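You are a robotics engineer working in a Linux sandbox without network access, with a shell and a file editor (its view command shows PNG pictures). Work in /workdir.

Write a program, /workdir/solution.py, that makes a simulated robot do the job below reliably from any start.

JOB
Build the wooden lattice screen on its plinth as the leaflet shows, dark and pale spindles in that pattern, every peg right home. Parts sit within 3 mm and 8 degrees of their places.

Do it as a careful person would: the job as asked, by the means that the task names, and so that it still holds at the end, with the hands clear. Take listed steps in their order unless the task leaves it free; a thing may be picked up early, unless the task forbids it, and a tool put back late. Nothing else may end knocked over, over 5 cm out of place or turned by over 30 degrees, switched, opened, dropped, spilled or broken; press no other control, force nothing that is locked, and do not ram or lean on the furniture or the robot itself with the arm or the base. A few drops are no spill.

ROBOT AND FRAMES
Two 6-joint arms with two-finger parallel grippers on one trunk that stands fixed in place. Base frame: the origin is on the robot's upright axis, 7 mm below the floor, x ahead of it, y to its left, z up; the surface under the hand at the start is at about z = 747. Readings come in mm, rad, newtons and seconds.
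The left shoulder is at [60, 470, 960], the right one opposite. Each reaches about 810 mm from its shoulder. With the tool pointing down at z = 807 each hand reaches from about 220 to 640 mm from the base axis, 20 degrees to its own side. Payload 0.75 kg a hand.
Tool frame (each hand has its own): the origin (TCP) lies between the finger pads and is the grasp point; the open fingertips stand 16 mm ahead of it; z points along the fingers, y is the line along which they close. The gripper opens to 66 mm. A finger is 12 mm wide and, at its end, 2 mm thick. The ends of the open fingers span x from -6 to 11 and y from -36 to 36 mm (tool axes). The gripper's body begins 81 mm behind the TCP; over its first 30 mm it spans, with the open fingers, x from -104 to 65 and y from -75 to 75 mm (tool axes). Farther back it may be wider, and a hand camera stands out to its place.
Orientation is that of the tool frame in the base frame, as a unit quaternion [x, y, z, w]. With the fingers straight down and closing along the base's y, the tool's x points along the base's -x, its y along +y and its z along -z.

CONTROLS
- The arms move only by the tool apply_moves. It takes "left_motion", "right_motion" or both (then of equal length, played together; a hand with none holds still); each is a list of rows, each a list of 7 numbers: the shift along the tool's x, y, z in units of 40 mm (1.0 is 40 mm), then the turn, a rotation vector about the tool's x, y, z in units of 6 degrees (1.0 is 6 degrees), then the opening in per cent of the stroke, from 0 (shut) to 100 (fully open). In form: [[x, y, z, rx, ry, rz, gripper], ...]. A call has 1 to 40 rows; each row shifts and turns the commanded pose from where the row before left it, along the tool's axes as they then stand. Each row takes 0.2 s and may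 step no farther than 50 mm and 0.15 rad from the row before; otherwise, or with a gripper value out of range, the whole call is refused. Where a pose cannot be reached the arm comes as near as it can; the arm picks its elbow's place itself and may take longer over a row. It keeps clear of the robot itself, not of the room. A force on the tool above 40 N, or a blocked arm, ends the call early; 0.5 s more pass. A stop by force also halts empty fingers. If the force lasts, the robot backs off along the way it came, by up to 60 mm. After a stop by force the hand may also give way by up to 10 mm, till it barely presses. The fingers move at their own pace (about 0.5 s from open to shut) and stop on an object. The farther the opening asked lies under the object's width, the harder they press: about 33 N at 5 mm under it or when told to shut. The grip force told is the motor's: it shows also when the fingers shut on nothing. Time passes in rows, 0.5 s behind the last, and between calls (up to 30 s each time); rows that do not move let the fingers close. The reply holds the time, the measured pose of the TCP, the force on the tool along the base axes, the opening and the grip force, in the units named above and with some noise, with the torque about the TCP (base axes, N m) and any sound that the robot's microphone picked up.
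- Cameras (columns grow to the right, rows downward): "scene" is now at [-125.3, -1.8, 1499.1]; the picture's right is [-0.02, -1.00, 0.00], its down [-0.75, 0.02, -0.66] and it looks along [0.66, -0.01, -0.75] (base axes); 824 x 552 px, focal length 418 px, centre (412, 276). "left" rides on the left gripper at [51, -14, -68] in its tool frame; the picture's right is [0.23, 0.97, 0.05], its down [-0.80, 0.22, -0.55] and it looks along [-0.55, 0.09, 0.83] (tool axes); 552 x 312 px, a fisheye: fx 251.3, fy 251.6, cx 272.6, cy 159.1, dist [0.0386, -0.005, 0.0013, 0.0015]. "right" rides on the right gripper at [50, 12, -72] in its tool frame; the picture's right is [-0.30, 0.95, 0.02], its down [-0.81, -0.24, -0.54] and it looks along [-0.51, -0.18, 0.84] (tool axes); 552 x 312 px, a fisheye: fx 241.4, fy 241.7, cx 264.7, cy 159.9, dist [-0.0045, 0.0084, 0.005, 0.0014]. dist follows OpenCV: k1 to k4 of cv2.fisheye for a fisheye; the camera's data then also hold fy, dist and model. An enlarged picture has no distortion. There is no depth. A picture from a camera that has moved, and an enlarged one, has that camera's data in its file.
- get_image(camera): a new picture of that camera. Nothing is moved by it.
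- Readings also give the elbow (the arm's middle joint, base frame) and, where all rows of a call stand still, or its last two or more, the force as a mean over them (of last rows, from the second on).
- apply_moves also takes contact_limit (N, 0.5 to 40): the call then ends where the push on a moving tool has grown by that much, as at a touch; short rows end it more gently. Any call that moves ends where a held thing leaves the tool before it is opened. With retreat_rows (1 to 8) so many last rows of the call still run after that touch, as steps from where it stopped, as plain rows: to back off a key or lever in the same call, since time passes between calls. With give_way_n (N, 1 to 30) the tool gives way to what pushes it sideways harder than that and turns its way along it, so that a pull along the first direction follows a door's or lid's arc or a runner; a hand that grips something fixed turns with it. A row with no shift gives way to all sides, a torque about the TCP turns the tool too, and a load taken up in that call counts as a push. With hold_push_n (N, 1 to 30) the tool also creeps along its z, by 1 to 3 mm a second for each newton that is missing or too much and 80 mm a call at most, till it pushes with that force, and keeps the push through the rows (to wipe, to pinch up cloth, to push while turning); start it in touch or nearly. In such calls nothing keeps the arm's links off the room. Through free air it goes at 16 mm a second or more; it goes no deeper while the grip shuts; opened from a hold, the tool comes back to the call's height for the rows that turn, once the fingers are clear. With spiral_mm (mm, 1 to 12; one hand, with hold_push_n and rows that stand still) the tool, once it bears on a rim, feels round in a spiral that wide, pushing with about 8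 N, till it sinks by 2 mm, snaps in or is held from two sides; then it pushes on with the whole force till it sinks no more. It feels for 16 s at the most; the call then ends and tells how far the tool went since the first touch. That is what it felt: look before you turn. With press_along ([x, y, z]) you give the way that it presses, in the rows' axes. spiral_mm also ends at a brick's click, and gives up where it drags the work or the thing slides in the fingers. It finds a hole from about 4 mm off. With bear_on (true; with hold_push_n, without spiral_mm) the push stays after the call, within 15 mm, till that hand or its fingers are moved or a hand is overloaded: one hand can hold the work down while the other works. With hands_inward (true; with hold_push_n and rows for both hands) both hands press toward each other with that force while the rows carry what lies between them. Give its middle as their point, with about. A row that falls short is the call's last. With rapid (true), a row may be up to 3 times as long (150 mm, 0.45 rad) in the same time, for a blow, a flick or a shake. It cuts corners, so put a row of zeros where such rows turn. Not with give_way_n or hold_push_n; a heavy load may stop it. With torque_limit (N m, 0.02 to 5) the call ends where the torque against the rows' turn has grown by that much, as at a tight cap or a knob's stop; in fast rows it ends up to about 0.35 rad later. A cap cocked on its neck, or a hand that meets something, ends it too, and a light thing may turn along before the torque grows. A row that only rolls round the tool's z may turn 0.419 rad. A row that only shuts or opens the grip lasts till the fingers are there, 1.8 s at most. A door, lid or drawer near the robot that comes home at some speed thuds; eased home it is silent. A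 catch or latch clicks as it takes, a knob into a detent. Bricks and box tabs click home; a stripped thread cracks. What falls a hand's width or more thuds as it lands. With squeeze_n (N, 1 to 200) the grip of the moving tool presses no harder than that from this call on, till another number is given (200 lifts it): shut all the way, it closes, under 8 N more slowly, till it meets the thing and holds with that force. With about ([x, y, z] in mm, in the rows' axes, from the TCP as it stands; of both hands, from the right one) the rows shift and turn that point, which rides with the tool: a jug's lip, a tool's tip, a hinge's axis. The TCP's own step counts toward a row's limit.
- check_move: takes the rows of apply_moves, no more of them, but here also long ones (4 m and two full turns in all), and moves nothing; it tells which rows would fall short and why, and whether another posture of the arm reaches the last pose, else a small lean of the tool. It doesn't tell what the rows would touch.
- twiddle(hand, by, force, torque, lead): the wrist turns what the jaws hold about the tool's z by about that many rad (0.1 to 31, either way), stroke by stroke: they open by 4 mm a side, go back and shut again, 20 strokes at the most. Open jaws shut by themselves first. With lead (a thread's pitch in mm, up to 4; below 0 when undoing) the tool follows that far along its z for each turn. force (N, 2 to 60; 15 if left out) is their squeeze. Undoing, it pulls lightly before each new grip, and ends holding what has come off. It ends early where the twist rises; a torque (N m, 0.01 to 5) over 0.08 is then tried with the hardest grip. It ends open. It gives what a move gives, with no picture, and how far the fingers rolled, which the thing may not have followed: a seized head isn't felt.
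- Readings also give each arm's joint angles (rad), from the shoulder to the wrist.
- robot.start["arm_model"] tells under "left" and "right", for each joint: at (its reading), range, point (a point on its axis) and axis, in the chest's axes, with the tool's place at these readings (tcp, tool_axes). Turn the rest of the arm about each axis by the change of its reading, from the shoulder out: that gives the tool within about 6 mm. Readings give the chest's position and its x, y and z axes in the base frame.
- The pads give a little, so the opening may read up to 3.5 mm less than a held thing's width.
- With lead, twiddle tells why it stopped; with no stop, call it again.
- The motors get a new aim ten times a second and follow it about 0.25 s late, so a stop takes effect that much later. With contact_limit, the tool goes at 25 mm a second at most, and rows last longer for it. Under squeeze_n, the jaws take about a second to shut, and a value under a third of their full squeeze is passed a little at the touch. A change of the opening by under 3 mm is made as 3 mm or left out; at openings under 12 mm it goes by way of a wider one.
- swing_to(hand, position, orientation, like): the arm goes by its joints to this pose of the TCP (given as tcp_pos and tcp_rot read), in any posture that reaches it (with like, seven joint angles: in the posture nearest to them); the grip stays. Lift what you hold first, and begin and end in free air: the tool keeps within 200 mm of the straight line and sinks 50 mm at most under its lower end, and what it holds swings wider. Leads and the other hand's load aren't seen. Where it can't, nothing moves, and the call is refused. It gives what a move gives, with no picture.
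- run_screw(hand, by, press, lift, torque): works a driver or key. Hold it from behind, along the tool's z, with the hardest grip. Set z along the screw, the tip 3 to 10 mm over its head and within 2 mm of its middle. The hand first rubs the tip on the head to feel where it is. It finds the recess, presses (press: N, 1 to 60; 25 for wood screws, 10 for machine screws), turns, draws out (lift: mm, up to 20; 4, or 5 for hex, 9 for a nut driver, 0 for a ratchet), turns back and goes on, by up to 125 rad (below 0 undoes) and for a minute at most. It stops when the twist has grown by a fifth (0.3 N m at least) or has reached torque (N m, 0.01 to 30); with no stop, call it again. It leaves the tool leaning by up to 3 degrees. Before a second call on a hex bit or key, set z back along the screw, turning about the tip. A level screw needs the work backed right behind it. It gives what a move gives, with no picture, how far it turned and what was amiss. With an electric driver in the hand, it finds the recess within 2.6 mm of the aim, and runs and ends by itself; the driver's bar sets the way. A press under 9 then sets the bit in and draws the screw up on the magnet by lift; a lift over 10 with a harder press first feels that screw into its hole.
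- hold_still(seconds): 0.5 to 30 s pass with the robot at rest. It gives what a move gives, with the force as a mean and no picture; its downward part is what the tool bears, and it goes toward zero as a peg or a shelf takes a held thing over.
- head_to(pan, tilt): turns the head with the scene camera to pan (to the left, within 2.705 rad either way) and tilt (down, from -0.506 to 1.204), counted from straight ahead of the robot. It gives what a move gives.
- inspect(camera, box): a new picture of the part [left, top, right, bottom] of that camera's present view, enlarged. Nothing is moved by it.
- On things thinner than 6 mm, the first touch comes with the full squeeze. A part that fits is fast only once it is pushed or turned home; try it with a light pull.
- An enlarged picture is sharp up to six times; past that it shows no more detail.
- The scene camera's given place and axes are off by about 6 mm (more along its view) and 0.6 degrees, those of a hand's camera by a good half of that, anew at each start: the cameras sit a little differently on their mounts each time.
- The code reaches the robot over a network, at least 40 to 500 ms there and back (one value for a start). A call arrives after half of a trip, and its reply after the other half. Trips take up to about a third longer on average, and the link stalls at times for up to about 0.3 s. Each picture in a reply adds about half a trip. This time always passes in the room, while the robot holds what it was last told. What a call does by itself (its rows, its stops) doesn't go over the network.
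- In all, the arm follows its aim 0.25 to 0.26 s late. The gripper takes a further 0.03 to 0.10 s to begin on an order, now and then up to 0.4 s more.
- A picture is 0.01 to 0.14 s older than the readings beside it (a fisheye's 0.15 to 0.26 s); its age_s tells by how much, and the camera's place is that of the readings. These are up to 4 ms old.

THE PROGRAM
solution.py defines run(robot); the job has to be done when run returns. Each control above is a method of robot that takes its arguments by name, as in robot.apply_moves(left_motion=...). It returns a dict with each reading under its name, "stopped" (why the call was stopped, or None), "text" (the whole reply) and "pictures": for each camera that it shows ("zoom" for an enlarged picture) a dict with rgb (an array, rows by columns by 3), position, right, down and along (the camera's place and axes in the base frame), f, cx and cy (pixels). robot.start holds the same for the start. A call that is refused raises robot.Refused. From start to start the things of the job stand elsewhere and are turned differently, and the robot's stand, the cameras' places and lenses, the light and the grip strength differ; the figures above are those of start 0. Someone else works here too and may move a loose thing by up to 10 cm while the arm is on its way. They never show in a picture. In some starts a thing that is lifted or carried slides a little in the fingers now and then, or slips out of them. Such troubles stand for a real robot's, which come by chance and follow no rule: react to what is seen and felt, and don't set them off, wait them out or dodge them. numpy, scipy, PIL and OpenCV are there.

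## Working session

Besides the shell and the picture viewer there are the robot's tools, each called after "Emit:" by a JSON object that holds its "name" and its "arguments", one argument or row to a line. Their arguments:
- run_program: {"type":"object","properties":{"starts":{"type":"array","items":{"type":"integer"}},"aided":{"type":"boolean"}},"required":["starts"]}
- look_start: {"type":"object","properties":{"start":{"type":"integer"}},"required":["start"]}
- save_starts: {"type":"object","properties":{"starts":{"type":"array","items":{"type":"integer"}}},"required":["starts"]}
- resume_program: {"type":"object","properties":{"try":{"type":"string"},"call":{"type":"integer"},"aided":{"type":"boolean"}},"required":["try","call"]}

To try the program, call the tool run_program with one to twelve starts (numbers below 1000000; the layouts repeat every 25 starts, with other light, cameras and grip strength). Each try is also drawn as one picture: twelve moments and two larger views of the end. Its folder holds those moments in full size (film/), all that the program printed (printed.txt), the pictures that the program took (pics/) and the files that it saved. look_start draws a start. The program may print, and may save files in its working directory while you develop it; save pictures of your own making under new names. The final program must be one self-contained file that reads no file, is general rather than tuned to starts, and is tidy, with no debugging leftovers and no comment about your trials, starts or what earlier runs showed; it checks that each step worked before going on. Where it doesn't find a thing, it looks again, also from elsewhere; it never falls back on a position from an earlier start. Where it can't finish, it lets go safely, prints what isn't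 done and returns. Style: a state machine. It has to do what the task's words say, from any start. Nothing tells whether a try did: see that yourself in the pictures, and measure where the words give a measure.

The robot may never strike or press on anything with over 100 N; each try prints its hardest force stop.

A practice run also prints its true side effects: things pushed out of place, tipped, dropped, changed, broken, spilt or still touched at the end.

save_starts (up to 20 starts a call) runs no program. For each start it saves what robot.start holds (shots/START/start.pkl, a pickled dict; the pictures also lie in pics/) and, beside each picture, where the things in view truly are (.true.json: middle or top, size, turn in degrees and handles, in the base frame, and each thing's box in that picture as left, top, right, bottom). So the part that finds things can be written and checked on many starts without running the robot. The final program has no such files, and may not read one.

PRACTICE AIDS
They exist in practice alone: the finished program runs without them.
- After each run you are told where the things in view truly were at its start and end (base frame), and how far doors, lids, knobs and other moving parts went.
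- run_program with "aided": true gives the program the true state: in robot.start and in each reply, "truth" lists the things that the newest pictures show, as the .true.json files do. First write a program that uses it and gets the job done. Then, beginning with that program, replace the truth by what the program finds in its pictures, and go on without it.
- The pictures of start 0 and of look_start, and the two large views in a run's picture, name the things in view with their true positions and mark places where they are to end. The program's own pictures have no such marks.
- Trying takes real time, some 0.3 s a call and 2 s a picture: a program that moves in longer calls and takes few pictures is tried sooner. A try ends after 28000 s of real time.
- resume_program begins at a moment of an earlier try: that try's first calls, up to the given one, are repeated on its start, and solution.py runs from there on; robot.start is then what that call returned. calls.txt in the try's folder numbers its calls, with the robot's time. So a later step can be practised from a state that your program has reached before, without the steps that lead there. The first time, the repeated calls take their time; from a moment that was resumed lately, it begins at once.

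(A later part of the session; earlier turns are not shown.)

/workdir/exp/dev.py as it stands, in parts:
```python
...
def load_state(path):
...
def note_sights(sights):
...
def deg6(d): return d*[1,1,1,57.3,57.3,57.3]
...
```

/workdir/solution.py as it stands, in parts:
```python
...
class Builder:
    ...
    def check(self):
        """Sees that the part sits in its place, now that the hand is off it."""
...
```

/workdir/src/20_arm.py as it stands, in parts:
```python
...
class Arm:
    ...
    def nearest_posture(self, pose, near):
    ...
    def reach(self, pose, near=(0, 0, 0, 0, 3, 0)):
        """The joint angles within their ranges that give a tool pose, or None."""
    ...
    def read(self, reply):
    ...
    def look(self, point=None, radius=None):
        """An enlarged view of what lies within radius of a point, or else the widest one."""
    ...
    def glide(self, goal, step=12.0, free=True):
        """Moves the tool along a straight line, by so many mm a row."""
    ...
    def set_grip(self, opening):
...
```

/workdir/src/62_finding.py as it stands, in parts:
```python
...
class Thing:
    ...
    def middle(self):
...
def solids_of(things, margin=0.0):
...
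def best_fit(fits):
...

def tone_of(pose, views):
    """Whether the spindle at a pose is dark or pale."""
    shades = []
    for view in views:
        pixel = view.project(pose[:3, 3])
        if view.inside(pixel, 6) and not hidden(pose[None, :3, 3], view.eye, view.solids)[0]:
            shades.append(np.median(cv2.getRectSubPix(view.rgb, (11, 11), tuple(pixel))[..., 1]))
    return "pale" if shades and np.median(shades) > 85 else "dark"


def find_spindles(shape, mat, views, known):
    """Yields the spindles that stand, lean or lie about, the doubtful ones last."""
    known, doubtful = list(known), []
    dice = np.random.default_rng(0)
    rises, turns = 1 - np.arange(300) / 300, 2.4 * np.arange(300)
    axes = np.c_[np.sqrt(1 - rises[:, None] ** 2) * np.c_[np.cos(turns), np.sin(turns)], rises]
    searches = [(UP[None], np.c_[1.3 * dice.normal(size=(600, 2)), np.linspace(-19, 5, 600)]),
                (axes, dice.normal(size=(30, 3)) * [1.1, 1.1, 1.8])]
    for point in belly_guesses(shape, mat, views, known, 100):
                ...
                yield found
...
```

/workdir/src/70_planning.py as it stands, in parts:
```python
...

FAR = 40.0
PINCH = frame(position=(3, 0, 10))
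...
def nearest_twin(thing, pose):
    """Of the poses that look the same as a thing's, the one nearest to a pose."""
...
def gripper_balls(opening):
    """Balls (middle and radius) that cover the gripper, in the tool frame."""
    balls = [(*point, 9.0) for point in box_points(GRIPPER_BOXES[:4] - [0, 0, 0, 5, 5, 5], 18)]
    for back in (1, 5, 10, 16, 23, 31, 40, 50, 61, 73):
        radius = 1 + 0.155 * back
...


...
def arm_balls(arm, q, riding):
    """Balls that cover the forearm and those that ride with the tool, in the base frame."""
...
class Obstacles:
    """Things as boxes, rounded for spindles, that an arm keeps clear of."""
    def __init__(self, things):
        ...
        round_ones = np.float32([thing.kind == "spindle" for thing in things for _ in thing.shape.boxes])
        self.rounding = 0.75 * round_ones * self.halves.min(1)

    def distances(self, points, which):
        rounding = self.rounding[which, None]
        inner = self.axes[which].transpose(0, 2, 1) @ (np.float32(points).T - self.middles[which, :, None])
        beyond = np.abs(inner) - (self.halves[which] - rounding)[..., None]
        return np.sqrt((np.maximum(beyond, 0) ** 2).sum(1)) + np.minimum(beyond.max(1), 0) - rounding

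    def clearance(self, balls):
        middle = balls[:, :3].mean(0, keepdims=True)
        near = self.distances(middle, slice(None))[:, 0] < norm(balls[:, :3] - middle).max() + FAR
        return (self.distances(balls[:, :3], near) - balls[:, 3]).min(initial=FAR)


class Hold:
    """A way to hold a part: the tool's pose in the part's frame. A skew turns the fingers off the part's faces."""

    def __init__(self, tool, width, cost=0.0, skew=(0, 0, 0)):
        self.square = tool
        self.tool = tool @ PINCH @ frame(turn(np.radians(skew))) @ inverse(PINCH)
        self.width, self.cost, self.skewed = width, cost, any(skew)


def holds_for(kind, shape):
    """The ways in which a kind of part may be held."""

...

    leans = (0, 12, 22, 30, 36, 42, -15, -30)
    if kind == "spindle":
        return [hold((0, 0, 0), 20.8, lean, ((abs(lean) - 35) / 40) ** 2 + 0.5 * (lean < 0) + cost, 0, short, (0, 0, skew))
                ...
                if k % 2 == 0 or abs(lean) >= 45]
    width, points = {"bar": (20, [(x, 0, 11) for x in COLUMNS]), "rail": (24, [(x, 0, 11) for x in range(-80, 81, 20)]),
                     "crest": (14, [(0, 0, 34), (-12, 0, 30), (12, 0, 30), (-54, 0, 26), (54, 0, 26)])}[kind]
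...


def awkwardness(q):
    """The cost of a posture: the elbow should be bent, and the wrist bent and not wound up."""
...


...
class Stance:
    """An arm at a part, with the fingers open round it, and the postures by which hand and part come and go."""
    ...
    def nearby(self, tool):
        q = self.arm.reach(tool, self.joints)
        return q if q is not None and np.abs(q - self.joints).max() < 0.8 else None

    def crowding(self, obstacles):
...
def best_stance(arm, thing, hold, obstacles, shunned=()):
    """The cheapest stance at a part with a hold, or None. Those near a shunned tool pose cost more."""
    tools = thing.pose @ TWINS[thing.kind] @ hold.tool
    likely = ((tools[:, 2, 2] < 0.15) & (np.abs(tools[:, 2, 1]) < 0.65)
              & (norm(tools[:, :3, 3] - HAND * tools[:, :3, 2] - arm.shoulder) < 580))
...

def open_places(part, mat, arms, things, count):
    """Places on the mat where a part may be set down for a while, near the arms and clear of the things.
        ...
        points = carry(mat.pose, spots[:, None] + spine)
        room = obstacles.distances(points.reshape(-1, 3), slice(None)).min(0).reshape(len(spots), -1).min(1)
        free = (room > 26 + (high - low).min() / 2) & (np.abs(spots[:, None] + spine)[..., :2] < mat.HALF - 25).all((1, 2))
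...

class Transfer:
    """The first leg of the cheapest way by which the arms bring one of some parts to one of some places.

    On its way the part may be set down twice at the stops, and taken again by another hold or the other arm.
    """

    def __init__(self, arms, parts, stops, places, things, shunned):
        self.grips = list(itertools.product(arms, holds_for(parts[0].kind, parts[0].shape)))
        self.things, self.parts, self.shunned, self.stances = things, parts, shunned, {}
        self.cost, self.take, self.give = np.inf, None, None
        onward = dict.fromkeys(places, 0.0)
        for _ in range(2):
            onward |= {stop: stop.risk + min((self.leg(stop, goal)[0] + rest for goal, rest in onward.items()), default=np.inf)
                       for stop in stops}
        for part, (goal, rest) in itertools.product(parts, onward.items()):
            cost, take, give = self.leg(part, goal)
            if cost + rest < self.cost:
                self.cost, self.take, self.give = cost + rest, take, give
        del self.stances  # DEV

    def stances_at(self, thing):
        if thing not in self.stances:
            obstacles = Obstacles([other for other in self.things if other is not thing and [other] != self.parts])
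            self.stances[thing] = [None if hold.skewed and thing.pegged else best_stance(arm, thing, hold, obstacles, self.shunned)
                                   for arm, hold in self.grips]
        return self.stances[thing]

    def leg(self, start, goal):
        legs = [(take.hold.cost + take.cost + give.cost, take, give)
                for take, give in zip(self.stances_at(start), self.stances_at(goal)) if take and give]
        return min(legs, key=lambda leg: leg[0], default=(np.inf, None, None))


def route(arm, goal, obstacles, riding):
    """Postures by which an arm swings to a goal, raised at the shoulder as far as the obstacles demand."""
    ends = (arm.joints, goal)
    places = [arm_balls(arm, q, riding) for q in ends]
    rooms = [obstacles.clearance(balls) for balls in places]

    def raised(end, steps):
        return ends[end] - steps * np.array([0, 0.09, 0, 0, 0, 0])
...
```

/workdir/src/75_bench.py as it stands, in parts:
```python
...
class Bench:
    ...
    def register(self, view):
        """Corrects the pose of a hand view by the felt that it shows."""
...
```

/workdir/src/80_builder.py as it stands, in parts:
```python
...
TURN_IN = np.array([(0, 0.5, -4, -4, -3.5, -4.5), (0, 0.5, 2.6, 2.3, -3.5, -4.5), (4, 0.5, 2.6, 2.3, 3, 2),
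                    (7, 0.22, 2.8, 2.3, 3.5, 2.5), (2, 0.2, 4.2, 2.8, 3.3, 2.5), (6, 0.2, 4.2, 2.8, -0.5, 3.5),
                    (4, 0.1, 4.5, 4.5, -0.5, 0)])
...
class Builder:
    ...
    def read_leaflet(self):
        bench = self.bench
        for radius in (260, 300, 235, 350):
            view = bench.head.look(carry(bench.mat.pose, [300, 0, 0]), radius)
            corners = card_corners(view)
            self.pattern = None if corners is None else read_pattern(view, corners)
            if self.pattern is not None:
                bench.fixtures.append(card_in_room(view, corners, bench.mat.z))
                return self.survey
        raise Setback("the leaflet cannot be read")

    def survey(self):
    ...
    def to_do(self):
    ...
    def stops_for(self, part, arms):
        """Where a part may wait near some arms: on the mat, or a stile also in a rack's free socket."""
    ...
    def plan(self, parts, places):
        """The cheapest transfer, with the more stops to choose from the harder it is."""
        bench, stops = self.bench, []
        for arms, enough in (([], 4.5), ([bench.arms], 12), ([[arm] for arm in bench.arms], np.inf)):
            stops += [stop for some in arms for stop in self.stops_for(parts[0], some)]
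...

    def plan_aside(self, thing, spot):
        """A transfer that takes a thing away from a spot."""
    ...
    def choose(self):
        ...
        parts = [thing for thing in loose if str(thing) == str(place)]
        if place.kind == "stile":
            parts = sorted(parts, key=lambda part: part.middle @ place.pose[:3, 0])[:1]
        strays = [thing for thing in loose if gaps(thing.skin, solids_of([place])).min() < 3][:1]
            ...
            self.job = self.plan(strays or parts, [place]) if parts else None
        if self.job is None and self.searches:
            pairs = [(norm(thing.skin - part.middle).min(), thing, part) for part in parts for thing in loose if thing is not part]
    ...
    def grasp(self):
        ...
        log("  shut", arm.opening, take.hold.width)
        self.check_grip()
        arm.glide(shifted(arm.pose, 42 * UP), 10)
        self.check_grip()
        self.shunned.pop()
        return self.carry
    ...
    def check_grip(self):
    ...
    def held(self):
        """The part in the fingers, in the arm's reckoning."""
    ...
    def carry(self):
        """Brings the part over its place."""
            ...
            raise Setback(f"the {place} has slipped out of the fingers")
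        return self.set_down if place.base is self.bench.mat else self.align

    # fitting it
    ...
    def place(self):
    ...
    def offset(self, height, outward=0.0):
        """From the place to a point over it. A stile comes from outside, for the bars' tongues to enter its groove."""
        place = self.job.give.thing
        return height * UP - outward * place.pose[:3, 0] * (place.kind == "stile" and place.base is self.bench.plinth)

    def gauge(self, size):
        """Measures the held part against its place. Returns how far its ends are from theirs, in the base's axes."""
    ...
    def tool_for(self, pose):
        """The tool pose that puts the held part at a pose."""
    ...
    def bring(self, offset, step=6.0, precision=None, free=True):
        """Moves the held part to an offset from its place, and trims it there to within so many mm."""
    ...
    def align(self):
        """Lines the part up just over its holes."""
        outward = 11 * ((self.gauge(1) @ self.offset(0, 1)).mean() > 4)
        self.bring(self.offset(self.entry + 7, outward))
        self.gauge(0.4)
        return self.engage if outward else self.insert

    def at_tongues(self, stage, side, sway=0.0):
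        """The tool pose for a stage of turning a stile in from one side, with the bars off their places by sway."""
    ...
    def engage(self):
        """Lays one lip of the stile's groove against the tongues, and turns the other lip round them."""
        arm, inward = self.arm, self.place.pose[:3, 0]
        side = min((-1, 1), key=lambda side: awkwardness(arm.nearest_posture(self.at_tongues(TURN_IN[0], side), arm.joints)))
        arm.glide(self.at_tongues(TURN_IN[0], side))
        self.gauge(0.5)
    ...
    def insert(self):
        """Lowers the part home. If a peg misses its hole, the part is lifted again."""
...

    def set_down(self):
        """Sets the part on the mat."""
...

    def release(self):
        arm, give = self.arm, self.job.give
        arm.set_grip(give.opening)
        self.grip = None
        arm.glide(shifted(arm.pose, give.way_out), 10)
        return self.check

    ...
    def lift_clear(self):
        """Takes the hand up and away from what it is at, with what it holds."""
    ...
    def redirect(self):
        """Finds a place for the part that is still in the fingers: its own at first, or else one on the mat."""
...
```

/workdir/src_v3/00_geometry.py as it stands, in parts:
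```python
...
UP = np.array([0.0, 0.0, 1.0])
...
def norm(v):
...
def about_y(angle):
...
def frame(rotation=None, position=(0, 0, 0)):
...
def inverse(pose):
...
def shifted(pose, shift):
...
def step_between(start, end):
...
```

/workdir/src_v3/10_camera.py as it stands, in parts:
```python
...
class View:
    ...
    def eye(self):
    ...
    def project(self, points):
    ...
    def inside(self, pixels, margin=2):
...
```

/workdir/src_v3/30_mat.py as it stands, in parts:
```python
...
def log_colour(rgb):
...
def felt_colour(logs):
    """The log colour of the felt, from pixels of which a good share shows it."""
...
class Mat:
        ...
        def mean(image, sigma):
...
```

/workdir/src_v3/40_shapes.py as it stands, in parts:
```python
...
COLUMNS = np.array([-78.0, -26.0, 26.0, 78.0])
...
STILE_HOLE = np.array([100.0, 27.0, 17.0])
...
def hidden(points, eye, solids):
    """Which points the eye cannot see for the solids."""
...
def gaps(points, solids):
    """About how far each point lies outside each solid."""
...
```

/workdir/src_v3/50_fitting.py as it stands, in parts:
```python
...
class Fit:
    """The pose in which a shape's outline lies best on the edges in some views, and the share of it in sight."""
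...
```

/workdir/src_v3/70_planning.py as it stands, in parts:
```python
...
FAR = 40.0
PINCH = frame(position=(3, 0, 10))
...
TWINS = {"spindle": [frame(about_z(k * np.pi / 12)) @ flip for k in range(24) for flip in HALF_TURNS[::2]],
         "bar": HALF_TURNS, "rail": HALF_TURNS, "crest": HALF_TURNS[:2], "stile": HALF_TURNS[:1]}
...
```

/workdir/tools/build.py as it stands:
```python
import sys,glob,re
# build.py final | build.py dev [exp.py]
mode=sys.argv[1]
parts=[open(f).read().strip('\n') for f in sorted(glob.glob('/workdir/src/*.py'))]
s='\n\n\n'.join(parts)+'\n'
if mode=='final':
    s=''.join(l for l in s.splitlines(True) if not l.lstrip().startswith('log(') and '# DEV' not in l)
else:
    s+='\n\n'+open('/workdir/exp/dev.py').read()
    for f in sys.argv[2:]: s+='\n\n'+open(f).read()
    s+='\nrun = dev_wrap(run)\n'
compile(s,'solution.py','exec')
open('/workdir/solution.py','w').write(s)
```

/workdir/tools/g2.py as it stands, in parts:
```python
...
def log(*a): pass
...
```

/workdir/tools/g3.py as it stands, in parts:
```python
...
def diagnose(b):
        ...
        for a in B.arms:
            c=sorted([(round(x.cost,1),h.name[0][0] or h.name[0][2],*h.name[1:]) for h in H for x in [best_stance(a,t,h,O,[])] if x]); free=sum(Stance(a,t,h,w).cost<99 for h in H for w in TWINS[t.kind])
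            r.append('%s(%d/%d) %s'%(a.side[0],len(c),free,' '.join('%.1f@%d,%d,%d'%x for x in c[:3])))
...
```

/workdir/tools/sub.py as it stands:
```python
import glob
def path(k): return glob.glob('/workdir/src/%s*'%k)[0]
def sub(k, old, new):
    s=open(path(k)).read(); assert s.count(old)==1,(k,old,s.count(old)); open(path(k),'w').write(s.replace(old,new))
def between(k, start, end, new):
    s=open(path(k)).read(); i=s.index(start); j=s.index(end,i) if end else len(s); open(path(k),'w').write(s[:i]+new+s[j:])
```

```bash
cd /workdir && pkill -f g2.py; cat > /tmp/e.py <<'EOF'
exec(open('/workdir/tools/sub.py').read())
between('70','class Transfer:','def route(','''class Transfer:
    """The first leg of the cheapest way by which the arms bring one of some parts to one of some places."""

    def __init__(self, arms, parts, places, things, shunned):
        holds = sorted(holds_for(parts[0].kind, parts[0].shape), key=lambda hold: hold.cost)
        self.grips, self.parts, self.onward = list(itertools.product(holds, arms)), parts, {}
        self.things, self.shunned, self.obstacles, self.stances = things, shunned, {}, {}
        self.cost, self.take, self.give = np.inf, None, None
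        self.add_goals(dict.fromkeys(places, 0.0))

    def add_goals(self, onward):
        """Tries more places, each with the cost of going on from there."""
        self.onward |= onward
        for goal, part in itertools.product(sorted(onward, key=onward.get), self.parts):
            cost, take, give = self.leg(part, goal, self.cost - onward[goal])
            if take is not None:
                self.cost, self.take, self.give = cost + onward[goal], take, give

    def add_stops(self, stops):
        """Tries stops at which the part is set down, to be taken on by another hold or the other arm."""
        onward = {}
        for stop, goal in itertools.product(stops, sorted(self.onward, key=self.onward.get)):
            spent = self.onward[goal] + stop.risk
            cost, give, _ = self.leg(goal, stop, onward.get(stop, self.cost - 0.5) - spent)
            if give is not None:
                onward[stop] = cost + spent
        self.add_goals(onward)

    def stance(self, thing, hold, arm):
        if thing not in self.obstacles:
            self.obstacles[thing] = Obstacles([other for other in self.things if [other] not in ([thing], self.parts)])
        if (thing, hold, arm) not in self.stances:
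            self.stances[thing, hold, arm] = best_stance(arm, thing, hold, self.obstacles[thing], self.shunned)
        return self.stances[thing, hold, arm]

    def leg(self, one, other, limit):
        """The cost of the cheapest grip that serves at two things, and its stances there, if it is under the limit."""
        best = (limit, None, None)
        for hold, arm in self.grips:
            first = hold.cost < best[0] and self.stance(one, hold, arm)
            second = first and hold.cost + first.cost < best[0] and self.stance(other, hold, arm)
            if second and hold.cost + first.cost + second.cost < best[0]:
                best = (hold.cost + first.cost + second.cost, first, second)
        return best


''')
sub('70','''    tools = thing.pose @ TWINS[thing.kind] @ hold.tool
''','''    if hold.skewed and thing.pegged:
        return None
    tools = thing.pose @ TWINS[thing.kind] @ hold.tool
''')
between('80','''        bench, stops = self.bench, []
''','    def plan_aside','''        bench = self.bench
        job = Transfer(bench.arms, parts, places, bench.things, self.shunned)
        if job.cost > 4.5:
            job.add_stops(self.stops_for(parts[0], bench.arms))
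        if job.cost > 9:
            job.add_stops([stop for arm in bench.arms for stop in self.stops_for(parts[0], [arm])])
        job.stances = job.obstacles = job.onward = None  # DEV
        return job if job.take else None

''')
sub('70','''    for back in (1, 5, 10, 16, 23, 31, 40, 50, 61, 73):''','''    for back in (1, 5, 10, 16, 23, 31, 40, 50, 61, 73):''')
EOF
python3 /tmp/e.py; python3 -m cProfile -o /tmp/p.out tools/g2.py 12; python3 -c "
import pstats; pstats.Stats('/tmp/p.out').sort_stats('cumtime').print_stats(22)" | cut -c1-150 | tail -26
```

```text
12 baR1(-26) spR5s spL11sk> stL7(-65,270) stR0(-12,0) raL6(-20)> raR1(0) crR0(-12) n=22 104s

   ncalls  tottime  percall  cumtime  percall filename:lineno(function)
    130/1    0.006    0.000  104.423  104.423 {built-in method builtins.exec}
        1    0.004    0.004  104.423  104.423 tools/g2.py:1(<module>)
       23    0.002    0.000  104.102    4.526 /workdir/src/80_builder.py:102(choose)
       21    0.006    0.000  104.067    4.956 /workdir/src/80_builder.py:86(plan)
      513    0.036    0.000   99.023    0.193 /workdir/src/70_planning.py:249(leg)
    17470    0.169    0.000   98.988    0.006 /workdir/src/70_planning.py:242(stance)
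     6670    0.512    0.000   98.736    0.015 /workdir/src/70_planning.py:168(best_stance)
    22007    3.131    0.000   88.289    0.004 /workdir/src/70_planning.py:144(crowding)
       28    0.001    0.000   67.449    2.409 /workdir/src/70_planning.py:224(add_goals)
       21    0.001    0.000   66.817    3.182 /workdir/src/70_planning.py:217(__init__)
   113349    5.514    0.000   62.980    0.001 /workdir/src/70_planning.py:70(clearance)
   226810   48.134    0.000   54.468    0.000 /workdir/src/70_planning.py:64(distances)
        7    0.001    0.000   32.374    4.625 /workdir/src/70_planning.py:232(add_stops)
    64737    0.852    0.000   14.406    0.000 /workdir/src/70_planning.py:47(arm_balls)
  1758156   10.023    0.000   10.023    0.000 {method 'reduce' of 'numpy.ufunc' objects}
    45999    0.648    0.000    9.780    0.000 /workdir/src/70_planning.py:125(__init__)
    91333    0.643    0.000    7.913    0.000 /workdir/src/20_arm.py:74(reach)
    91333    3.525    0.000    5.283    0.000 /workdir/src/20_arm.py:57(postures)
    64737    1.979    0.000    4.975    0.000 /workdir/src/20_arm.py:35(links)
        8    0.001    0.000    4.869    0.609 /workdir/src/80_builder.py:76(stops_for)
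        8    0.188    0.024    4.861    0.608 /workdir/src/70_planning.py:186(open_places)
```

```bash
cd /workdir && cat > /tmp/e.py <<'EOF'
exec(open('/workdir/tools/sub.py').read())
between('70','''        self.rounding = 0.75''','class Hold:','''        self.rounding = 0.75 * round_ones * self.halves.min(1)
        extents = (np.abs(self.axes) * self.halves[:, None]).sum(2) + FAR
        self.lows, self.highs = self.middles - extents, self.middles + extents

    def distances(self, points, which):
        """How far points, given as columns, lie outside some of the boxes."""
        rounding = self.rounding[which, None]
        inner = self.axes[which].transpose(0, 2, 1) @ (points - self.middles[which, :, None])
        x, y, z = beyond = (np.abs(inner) - (self.halves[which] - rounding)[..., None]).transpose(1, 0, 2)
        return np.sqrt(sum(np.maximum(beyond, 0) ** 2)) + np.minimum(np.maximum(np.maximum(x, y), z), 0) - rounding

    def clearance(self, balls):
        """The least gap between some balls and the boxes, up to FAR."""
        bunches = np.resize(np.float32(balls), (len(balls) // 32 + 1, 32, 4)).transpose(0, 2, 1).copy()
        bunches[-1] = balls[np.arange(-32, 0) % len(balls)].T
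        points, radii = bunches[:, :3], bunches[:, 3:]
        near = ((points - radii).min(2)[:, None] < self.highs) & ((points + radii).max(2)[:, None] > self.lows)
        bunch, box = np.nonzero(near.all(2))
        return (self.distances(points[bunch], box) - radii[bunch, 0]).min(initial=FAR)


''')
sub('70','obstacles.distances(points.reshape(-1, 3), slice(None))','obstacles.distances(np.float32(points.reshape(-1, 3).T), slice(None))')
sub('70','FAR = 40.0','FAR = 32.0')
EOF
python3 /tmp/e.py; rm -f tmp/none_*; (python3 tools/g2.py 0 1 2 3 4 5 6 7 8 9 10 11 > tmp/g1a.txt 2>&1 &) ; timeout 570 python3 tools/g2.py 12 13 14 15 16 17 18 19 20 21 22 23;  cat tmp/g1a.txt
```

```text
12 baR1(-26) spR5s spL11sk> stL7(-65,270) stR0(-12,0) raL6(-20)> raR1(0) crR0(-12) n=22 45s
13 baL2(-26) baR5(-26) stL1(-36,180) stR1(-50,180) raL5(-40) crR5(0)> crL3(-54) n=19 17s
14 baR3(26) baR4(-26) spR6s stL1(-50,180) stR1(-36,180) raL6(-60) crR3(-54) n=18 30s
15 baR2(-26) baR2(-26) stL2(-50,180) stR1(-24,180) raL5(0)> raR2(0) crR1(0) n=19 20s
16 baL3(-26) baL5(-78) stL1(-36,180) stR3(-50,90) raL4(-60) crR5(0)> crL3(-54) n=19 23s
17 baL2(-26) baL3(-26) spR7s spL5s stL1(-24,180) stR4(-65,90) raL4(-60) crR4(-12)> crL2(-12) n=23 45s
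18 baL1(-26) baL3(-26) spR6s stL1(-36,180) stR1(-36,180) raL2(-40) crR3(0)> crL0(0) n=19 34s
19 baR1(-26) baR9(-26)k> baR1(-26) spL7> spL5> stL1(-24,180) stR1(-24,180) raL5(0)> raR1(0) crR5(0) n=22 44s
20 baR1(-26) baR1(-26) spL6s> spL13s_ spL19sk_ NONE:stile stR1(-12,0) raL6(-20)> raR1(0) crR1(-12) n=23 35s
21 baR2(-26) baR2(-26) stL2(-50,270) stR1(-36,180) raL7(-20)> raR3(-20) crR2(-54) n=19 12s
22 baL2(-26) baL3(-26) stL1(-36,180) stR1(-36,180) raL3(-60) crR3(-54) n=18 19s
23 baL1(-26) baR6(-26)> baL2(-26) !raL2(-40)> spL7 stL1(0,0) stR5(-12,180)> stR3(-65,90) raL2(-20) crR3(-12)> crL1(-12) n=22 31s
0 baL2(-26) baL3(-26) spL5 stL1(-36,180) stR3(-50,180) raL3(-40) crR16(54)k> crL2(-54) n=19 22s
1 baR3(-26) baR3(-26) spR6 stL4(-65,270) stR1(-36,180) raL6(-20)> raR3(-40) crR2(-12) n=19 30s
2 baR1(-26) baR2(-26) stL2(-36,180) stR1(-24,180) raL5(-20)> raR2(0) crR4(-12) n=19 23s
3 baR2(-26) baR3(-26) spL21sk_ NONE:stile stR1(-36,180) raL9(-60)> raR3(0) crR2(-12) n=23 43s
4 baR3(-26) baR4(-26) spL5s stL6(-36,0)> stL3(-65,270) stR1(-50,180) raL7(0)> raR4(-60) crR3(-54) n=21 27s
5 baL2(-26) baL2(-26) spR6s stL1(-36,180) stR2(-50,180) raL3(-20) crR4(0)> crL2(-12) n=19 22s
6 baL3(-26) baL4(-26) spR5 stL1(-24,180) stR1(-50,180) raL4(40) crR5(0)> crL3(-12) n=21 31s
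7 baR2(-26) baR2(-26) stL3(-65,180) stR2(-50,90) raL6(0)> raR2(-40) crR1(-12) n=19 17s
8 baR7(-78) NONE:bar stL2(-65,180) stR3(-50,90) NONE:rail !baL2(-26)> NONE:crest n=22 46s
9 baR1(-26) baR2(26) spL6> stL7(-12,180)> stL5(-65,270) stR0(-24,180) raL5(-20)> raR2(0) crR1(0) n=24 56s
```

```bash
cd /workdir && tail -2 tmp/g1a.txt; cat > /tmp/e.py <<'EOF'
exec(open('/workdir/tools/sub.py').read())
sub('70','    leans = (0, 12, 22, 30, 36, 42, -15, -30)\n','')
between('70','''    width, points = {"bar"''','def awkwardness','''    width, points = {"bar": (20, [(x, 11) for x in COLUMNS]), "rail": (24, [(x, 11) for x in range(-100, 101, 20)]),
                     "crest": (14, [(0, 34), (-12, 30), (12, 30), (-54, 26), (54, 26), (-96, 20), (96, 20)])}[kind]
    return [hold((x, 0, z), width, lean, (x / 55) ** 2 + (lean / 60) ** 2 + abs(skew) / 5, skew=(skew, 0, 0))
            for x, z in points for lean in (0, 12, 22, 30, 36, 42, 50, 60, 70, -15, -30, -45, -60) for skew in (0, -12, 12, -24, 24)]


''')
EOF
python3 /tmp/e.py; sed -i 's/\*h.name\[1:\])/*h.name[1:3])/' tools/g3.py; rm tmp/none_8*; python3 tools/g2.py 8; python3 tools/g3.py
```

```text
9 baR1(-26) baR2(26) spL6> stL7(-12,180)> stL5(-65,270) stR0(-24,180) raL5(-20)> raR2(0) crR1(0) n=24 56s
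10 baL3(-26) baL3(-26) spR7s stL1(-36,180) stR2(-65,180) raL4(-60) crR5(0)> crL3(-54) n=21 40s
8 baL6(-78) baL7(-78) stL2(-65,180) stR3(-50,90) raL11(0)> raR7(-80) crR6(-96) n=22 48s
tmp/none_20_15.pkl stile
   part [ 483. -457.  101.] tilt 0: l(0/0)  | r(30/43) 0.2@105,-50,180 0.2@142,-50,180 0.2@142,-36,180
   part [639. 119. 100.] tilt 0: l(9/10) 0.4@105,70,270 0.5@142,-65,90 0.7@105,-65,90 | r(0/0) 
   PLACE [498. -78. 107.] tilt 0: l(2/2) 2.1@142,-80,180 2.8@142,70,0 | r(8/29) 0.6@142,-65,270 0.6@142,50,90 0.7@142,-50,270
tmp/none_3_15.pkl stile
   part [ 378. -436.  104.] tilt 0: l(0/0)  | r(34/44) 0.2@105,-65,180 0.2@105,-50,0 0.2@105,-50,180
   part [506. 191. 103.] tilt 0: l(21/24) 0.0@142,20,180 0.1@105,70,180 0.1@142,35,180 | r(0/0) 
   PLACE [559.  15. 110.] tilt 0: l(0/10)  | r(0/6) 
```

```bash
cd /workdir && cat > /tmp/d.py <<'EOF'
exec(open('/workdir/tools/lib.py').read())
b=load_state('tmp/none_3_15.pkl'); B=b.bench; p=b.to_do[0]; O=Obstacles(B.things)
for h in holds_for('stile',p.shape):
    s=Stance(B.arms[0],p,h,np.eye(4))
    if s.cost<99:
        r=[]
        for pose in [p.pose]+p.lead_ins:
            q=s.nearby(pose@s.relative)
            if q is None: r.append(None); continue
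            balls=arm_balls(s.arm,q,gripper_balls(24 if r else 32)); w=min(B.things,key=lambda t:Obstacles([t]).clearance(balls)); r.append((round(awkwardness(q),1),round(float(O.clearance(balls))),w.kind))
        print(h.name[:3],round(s.cost,1),s.joints,r)
b=load_state('tmp/none_20_15.pkl'); B=b.bench; part=[t for t in B.loose if t.kind=='stile' and t.middle[1]>0][0]; H=holds_for('stile',part.shape); O=Obstacles([t for t in B.things if t is not part])
f=lambda a,t:[h.name[1:3] for h in H if h.name[0][2]==142 and best_stance(a,t,h,O)]
print('part',f(B.arms[0],part)); print('place',f(B.arms[0],b.to_do[0]),f(B.arms[1],b.to_do[0]))
for st in b.stops_for(part,B.arms)[:24:2]: print(st.middle.round(),st.pose[:3,2].round(1),st.pose[2,0].round(),f(B.arms[0],st),f(B.arms[1],st))
EOF
python3 /tmp/d.py | sed 's/np.float64//g'
```

```text
((0, 0, 142), 50, 90) 1.0 [ 0.91  0.83  0.99 -0.84  0.81  1.22] [((1.0), 14, 'bar'), None, None]
((0, 0, 142), 70, 90) 0.5 [ 0.96  0.83  1.23 -1.56  0.77  1.91] [((0.5), 15, 'bar'), None, None]
((0, 0, 142), -50, 270) 1.0 [ 0.91  0.83  1.02 -0.85  0.8  -1.9 ] [((1.0), 14, 'bar'), None, None]
((0, 0, 142), -65, 270) 0.4 [ 0.95  0.82  1.2  -1.4   0.74 -1.37] [((0.4), 15, 'bar'), None, None]
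((0, 0, 142), -80, 270) 0.4 [ 0.97  0.88  1.27 -1.86  0.88 -0.95] [((0.4), 12, 'bar'), None, None]
((0, 0, 105), 50, 90) 0.8 [ 0.91  0.88  1.03 -0.9   0.76  1.31] [((0.8), -8, 'bar'), None, None]
((0, 0, 105), 70, 90) 0.6 [ 0.96  0.9   1.23 -1.63  0.77  2.01] [((0.6), -8, 'bar'), None, None]
((0, 0, 105), -50, 270) 0.8 [ 0.91  0.88  1.05 -0.92  0.75 -1.81] [((0.8), -8, 'bar'), None, None]
((0, 0, 105), -65, 270) 0.4 [ 0.95  0.88  1.21 -1.48  0.73 -1.26] [((0.4), -8, 'bar'), None, None]
((0, 0, 105), -80, 270) 0.4 [ 0.97  0.96  1.26 -1.9   0.9  -0.87] [((0.4), -8, 'bar'), None, None]
part [(-50, 90), (-65, 90), (-80, 90), (50, 270), (70, 270)]
place [(70, 0), (-80, 180)] [(50, 90), (70, 90), (20, 180), (35, 180), (-50, 270), (-65, 270), (-80, 270)]
[311. -96. 766.] [-0.2 -1.   0. ] 0.0 [] [(50, 90), (70, 90), (-50, 270), (-65, 270), (-80, 270)]
[311. -96. 766.] [-0.2 -1.   0. ] 0.0 [] [(-50, 90), (-65, 90), (-80, 90), (50, 270), (70, 270)]
[ 335. -270.  766.] [ 0.5 -0.8  0. ] 1.0 [] [(-65, 0), (-80, 0), (70, 180)]
[311. -96. 766.] [0.2 1.  0. ] 0.0 [(50, 90), (70, 90), (-50, 270), (-65, 270), (-80, 270)] [(70, 90)]
[311. -96. 766.] [0.2 1.  0. ] 0.0 [(-50, 90), (-65, 90), (-80, 90), (50, 270), (70, 270)] [(70, 270)]
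[ 335. -270.  766.] [-0.5  0.8  0. ] 1.0 [] [(-36, 0), (-50, 0), (-65, 0), (-80, 0), (50, 180), (70, 180)]
[639. 120. 855.] [0. 0. 1.] 0.0 [(50, 0), (70, 0), (-50, 180), (-65, 180), (-80, 180)] []
[639. 120. 855.] [0. 0. 1.] 0.0 [(-50, 90), (-65, 90), (-80, 90), (50, 270), (70, 270)] []
[639. 120. 855.] [0. 0. 1.] 0.0 [(-50, 0), (-65, 0), (-80, 0), (50, 180), (70, 180)] []
[639. 120. 855.] [0. 0. 1.] 0.0 [(50, 90), (70, 90), (-50, 270), (-65, 270), (-80, 270)] []
```

```bash
cd /workdir && cat > /tmp/d.py <<'EOF'
exec(open('/workdir/tools/lib.py').read())
b=load_state('tmp/none_3_15.pkl'); B=b.bench; p=b.to_do[0]; O=Obstacles(B.things); print(p.pose)
for h in holds_for('stile',p.shape):
    s=Stance(B.arms[0],p,h,np.eye(4))
    if s.cost<99 and h.name[0][2]==142:
        print(h.name[:3],s.joints,[s.arm.nearest_posture(pose@s.relative,s.joints) for pose in p.lead_ins])
EOF
python3 /tmp/d.py | sed 's/np.float64//g'
```

```text
[[ -0.12   0.99   0.   558.69]
 [ -0.99  -0.12   0.    15.44]
 [  0.     0.     1.   765.64]
 [  0.     0.     0.     1.  ]]
((0, 0, 142), 50, 90) [ 0.91  0.83  0.99 -0.84  0.81  1.22] [array([ 0.75,  0.68,  1.22, -0.25,  0.39,  0.31]), array([ 0.97,  1.21,  0.2 , -0.85,  1.51,  1.3 ])]
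((0, 0, 142), 70, 90) [ 0.96  0.83  1.23 -1.56  0.77  1.91] [array([ 0.76,  0.66,  1.49, -2.64,  0.26,  2.69]), array([ 1.03,  1.18,  0.46, -1.23,  1.39,  1.58])]
((0, 0, 142), -50, 270) [ 0.91  0.83  1.02 -0.85  0.8  -1.9 ] [array([ 0.75,  0.67,  1.25, -0.27,  0.37, -2.81]), array([ 0.98,  1.22,  0.2 , -0.85,  1.51, -1.83])]
((0, 0, 142), -65, 270) [ 0.95  0.82  1.2  -1.4   0.74 -1.37] [array([ 0.75,  0.65,  1.46, -2.27,  0.15, -0.81]), array([ 1.02,  1.18,  0.42, -1.13,  1.4 , -1.62])]
((0, 0, 142), -80, 270) [ 0.97  0.88  1.27 -1.86  0.88 -0.95] [array([ 0.76,  0.71,  1.56, -2.88,  0.53, -0.2 ]), array([ 1.05,  1.22,  0.52, -1.42,  1.4 , -1.42])]
```

```bash
cd /workdir && cat > /tmp/e.py <<'EOF'
exec(open('/workdir/tools/sub.py').read())
sub('70','''        q = self.arm.reach(tool, self.joints)
        return q if q is not None and np.abs(q - self.joints).max() < 0.8 else None
''','''        q, turned = self.arm.reach(tool, self.joints), norm(step_between(self.tool, tool)[3:])
        return q if q is not None and np.abs(q - self.joints).max() < 0.75 + turned else None
''')
between('80','''        if place.kind == "stile":
            parts = sorted''','''        if self.job is None and self.searches:''','''        parts.sort(key=lambda part: part.middle @ place.pose[:3, 0])
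        choices = [[part] for part in parts] if place.kind == "stile" or len(parts) < 2 else [parts]
        stray = next((thing for thing in loose if gaps(thing.skin, solids_of([place])).min() < 3), None)
        if stray is None:
            self.job = next(filter(None, (self.plan(choice, [place]) for choice in choices)), None)
        else:
            self.job = self.plan([stray], [place]) if stray in parts else self.plan_aside(stray, place.middle)
''')
sub('80','''        place = self.job.give.thing
        return height * UP - outward * place.pose[:3, 0] * (place.kind == "stile" and place.base is self.bench.plinth)
''','''        return height * UP - outward * self.place.pose[:3, 0] * self.place.tongued
''')
sub('80','''        arm, inward = self.arm, self.place.pose[:3, 0]
        side = min((-1, 1), key=lambda side: awkwardness(arm.nearest_posture(self.at_tongues(TURN_IN[0], side), arm.joints)))
''','''        arm, inward, side = self.arm, self.place.pose[:3, 0], (-1, 1)[self.job.give.lead_in]
''')
sub('80','''        return self.set_down if place.base is self.bench.mat else self.align
''','''        return self.align if place.pegged else self.set_down
''')
# grip measurement
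sub('80','''        self.check_grip()
        self.shunned.pop()
        return self.carry
''','''        self.check_grip()
        self.shunned.pop()
        return self.redirect if take.hold.skewed else self.carry
''')
between('80','''    def set_down(self):''','''    def release(self):''','''    def measure_grip(self):
        """Measures how the part sits in the fingers, even if it has turned far in them."""
        bench, arm, part = self.bench, self.arm, self.held
        views = [arm.look(), bench.head.look(part.middle, part.size / 2 + 25)]
        reckoned, doubt, fits = views[0].pose, self.doubt(1.5), []
        self.error = bench.register(views[0]).pose @ inverse(reckoned)
        squared = self.job.take.hold.tool @ inverse(self.job.take.hold.square)
        for pivot in np.radians([0, -20, 20, -40, 40, -60, 60]):
            for grip in [self.grip, self.grip @ squared][:1 + self.job.take.hold.skewed]:
                start = self.error @ doubt.about @ frame(about_y(pivot)) @ inverse(PINCH) @ grip
                fits.append(Fit(part.shape, start, doubt.spread, views, about=doubt.about))
            if best_fit(fits).quality > 0.55:
                break
        fit = best_fit(fits)
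        log("  held", [round(f.quality, 2) for f in fits], deg6(step_between(part.pose, fit.pose)))
        note_sights(fit.sights)  # DEV
        if fit.quality > 0.35:
            self.grip = inverse(self.error @ arm.pose) @ fit.pose

    def set_down(self):
        """Sets the part on the mat."""
        self.measure_grip()
        self.bring(5 * UP, precision=1.0)
        self.bring(-1 * UP, 2)
        return self.release

''')
EOF
python3 /tmp/e.py; rm -f tmp/none*; python3 tools/g2.py 3 20 11; sed -n '/def redirect/,/def put_back/p' src/80*
```

```text
3 baR2(-26) baR3(-26) spL21sk_ stL5(-65,270) stR1(-36,180) raL7(-20)> raR3(0) crR2(12) n=23 36s
20 baR1(-26) baR1(-26) spL6s> spL13s_ spL19sk_ stR3(20,180) stL14(-65,90)_ stR8(70,270)> stR0(-12,0) raL6(-20)> raR1(0) crR1(-12) n=25 53s
11 baL4(-26) baL6(-26) spR9> !crR1(12)> stL1(-36,180) stR3(-50,90) raL5(-60) crR6(0)> crL3(-54) n=22 39s
    def redirect(self):
        """Finds a place for the part that is still in the fingers: its own at first, or else one on the mat."""
        bench, arm, part = self.bench, self.arm, self.held
        places = open_places(part, bench.mat, bench.arms, bench.things, 8) + open_places(part, bench.mat, [arm], bench.things, 25)
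        places = [place for place in places if place.base is bench.mat]
        if self.tries == 0 and self.gripped and str(self.to_do[0]) == str(part):
            places.insert(0, self.to_do[0])
        self.tries += 1
        for place in places:
            give = best_stance(arm, place, self.job.take.hold, Obstacles(bench.things), [], 8)
            if give is not None:
                self.job.give = give
                log("REDIRECT", place.middle)
                return self.carry
        return self.put_back

    def put_back(self):
```

```bash
cd /workdir && cat > /tmp/e.py <<'EOF'
exec(open('/workdir/tools/sub.py').read())
sub('80','squared = self.job.take.hold.tool @ inverse(self.job.take.hold.square)','squared = inverse(self.job.take.hold.square) @ self.job.take.hold.tool @ self.grip')
sub('80','[self.grip, self.grip @ squared]','[self.grip, squared]')
between('80','    def redirect(self):','    def put_back','''    def redirect(self):
        """Plans anew for the part as it now sits in the fingers: to its place at first, or else to the mat."""
        bench, arm, place = self.bench, self.arm, self.place
        self.measure_grip()
        self.tries += 1
        places = open_places(self.held, bench.mat, [arm], bench.things, 2)
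        is_open = gaps(place.skin, solids_of(bench.loose)).min(initial=FAR) > 3 and place not in self.to_do[1:]
        if self.tries < 4 and self.gripped and is_open:
            places.insert(0, place)
        hold, obstacles = Hold(inverse(self.grip), self.job.take.hold.width), Obstacles(bench.things)
        for place in places:
            give = best_stance(arm, place, hold, obstacles)
            if give is not None:
                self.job.give = give
                log("REDIRECT", place.middle, give.cost)
                return self.carry
        return self.put_back

''')
sub('80','''        outward = 11 * ((self.gauge(1) @ self.offset(0, 1)).mean() > 4)
''','''        outward = 11 * ((self.gauge(1) @ self.offset(0, 1)).mean() > 4)
        if norm(step_between(self.tool_for(nearest_twin(self.place, self.held.pose)), self.job.give.tool)[3:]) > 0.25:
            self.lift_clear()
            return self.redirect
''')
sub('80','''        arm.set_grip(give.opening)
        self.grip = None
        arm.glide(shifted(arm.pose, give.way_out), 10)
''','''        arm.set_grip(give.opening)
        self.grip = None
        arm.glide(shifted(arm.pose, give.way_out), 10)
''')
# tone against the felt of the same view
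between('62','def tone_of','def find_spindles','''def tone_of(pose, views):
    """Whether the spindle at a pose is dark or pale, as against the felt in the same views."""
    shades = []
    for view in views:
        pixel, felt = view.project(pose[:3, 3]), felt_colour(log_colour(view.rgb[::6, ::6]).reshape(-1, 3))
        if felt is not None and view.inside(pixel, 6) and not hidden(pose[None, :3, 3], view.eye, view.solids)[0]:
            shades.append(np.median(log_colour(cv2.getRectSubPix(view.rgb, (11, 11), tuple(pixel)))[..., 1]) - felt[1])
    TS.append(np.median(shades))  # DEV
    return "pale" if shades and np.median(shades) > -0.15 else "dark"
TS = []  # DEV


''')
EOF
python3 /tmp/e.py; cat > /tmp/d.py <<'EOF'
exec(open('/workdir/tools/lib.py').read())
out=[]
for st in range(24):
    b,mosaic=load_state('ds/V%d.pkl'%st); B=load_state('ds/L%d.pkl'%st).bench; TS.clear(); S=[t for t in B.loose if t.kind=='spindle']
    for t in S: tone_of(t.pose,mosaic+b.views)
    out.append('%d: %.2f %.2f'%(st,max(s for s,t in zip(TS,S) if t.tone=='dark'),min(s for s,t in zip(TS,S) if t.tone=='pale'))+''.join(' SIDE '+t.kind for t in B.loose if t.kind in('bar','rail','crest') and abs(t.pose[2,2])<.9)+' %d'%max(min(norm(carry(r.pose,r.shape.scale*STILE_HOLE)-s.pose[:3,3]) for r in B.loose if r.kind=='rack') for s in B.loose if s.kind=='stile'))
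print('; '.join(out))
EOF
python3 /tmp/d.py
```

```text
0: -0.41 0.38 0; 1: -0.46 0.46 0; 2: -0.49 0.47 0; 3: -0.60 0.46 0; 4: -0.42 0.67 0; 5: -0.31 0.31 0; 6: -0.26 0.47 0; 7: -0.63 0.50 27; 8: -0.29 0.48 0; 9: -0.55 0.39 0; 10: -0.24 0.44 0; 11: -0.52 0.47 0; 12: -0.42 0.43 0; 13: -0.32 0.57 0; 14: -0.48 0.48 29; 15: -0.53 0.57 0; 16: -0.38 0.53 0; 17: -0.41 0.57 0; 18: -0.42 0.39 0; 19: -0.54 0.35 24; 20: -0.29 0.61 0; 21: -0.47 0.50 0; 22: -0.27 0.59 0; 23: -0.46 0.53 1
```

```bash
cd /workdir && python3 - <<'EOF'
exec(open('/workdir/tools/sub.py').read())
sub('62','np.median(shades) > -0.15','np.median(shades) > 0.04')
EOF
cat > tools/names.py <<'EOF'
import ast,builtins,re
s=open('/workdir/solution.py').read(); t=ast.parse(s)
stored={n.id for n in ast.walk(t) if isinstance(n,ast.Name) and not isinstance(n.ctx,ast.Load)}|{n.name for n in ast.walk(t) if isinstance(n,(ast.FunctionDef,ast.ClassDef,ast.ExceptHandler))}|{n.arg for n in ast.walk(t) if isinstance(n,ast.arg)}|{(a.asname or a.name) for n in ast.walk(t) if isinstance(n,ast.Import) for a in n.names}
import symtable
def walk(tb):
    yield tb
    for c in tb.get_children(): yield from walk(c)
top=symtable.symtable(s,'s','exec'); G={x.get_name() for x in top.get_symbols() if x.is_assigned() or x.is_imported() or x.is_namespace()}
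print('undefined',{x.get_name() for tb in walk(top) for x in tb.get_symbols() if x.is_global() and x.is_referenced()}-G-set(dir(builtins)))
attrs={n.attr for n in ast.walk(t) if isinstance(n,ast.Attribute) and not isinstance(n.ctx,ast.Load)}|stored
print('attrs',sorted({n.attr for n in ast.walk(t) if isinstance(n,ast.Attribute) and not (isinstance(n.value,ast.Name) and n.value.id in('np','cv2','itertools','functools','os','time','pickle'))}-attrs-set(dir(__import__('numpy').ndarray)+dir(list)+dir(dict)+dir(str))))
print('unused',[n for n in {n.name for n in ast.walk(t) if isinstance(n,(ast.FunctionDef,ast.ClassDef))}|G if len(re.findall(r'\b%s\b'%re.escape(n),s))<2])
EOF
python3 tools/build.py dev && python3 tools/names.py
```

```text
undefined set()
attrs ['__dict__', '__module__', 'apply_moves', 'basename', 'default_rng', 'flush', 'format_exc', 'get_image', 'head_to', 'hold_still', 'inspect', 'solve', 'stdout', 'svd', 'swing_to']
unused ['on_level', '__str__', 'greenness', '__getattr__', 'persistent_id', 'persistent_load', 'resume', '__call__']
```

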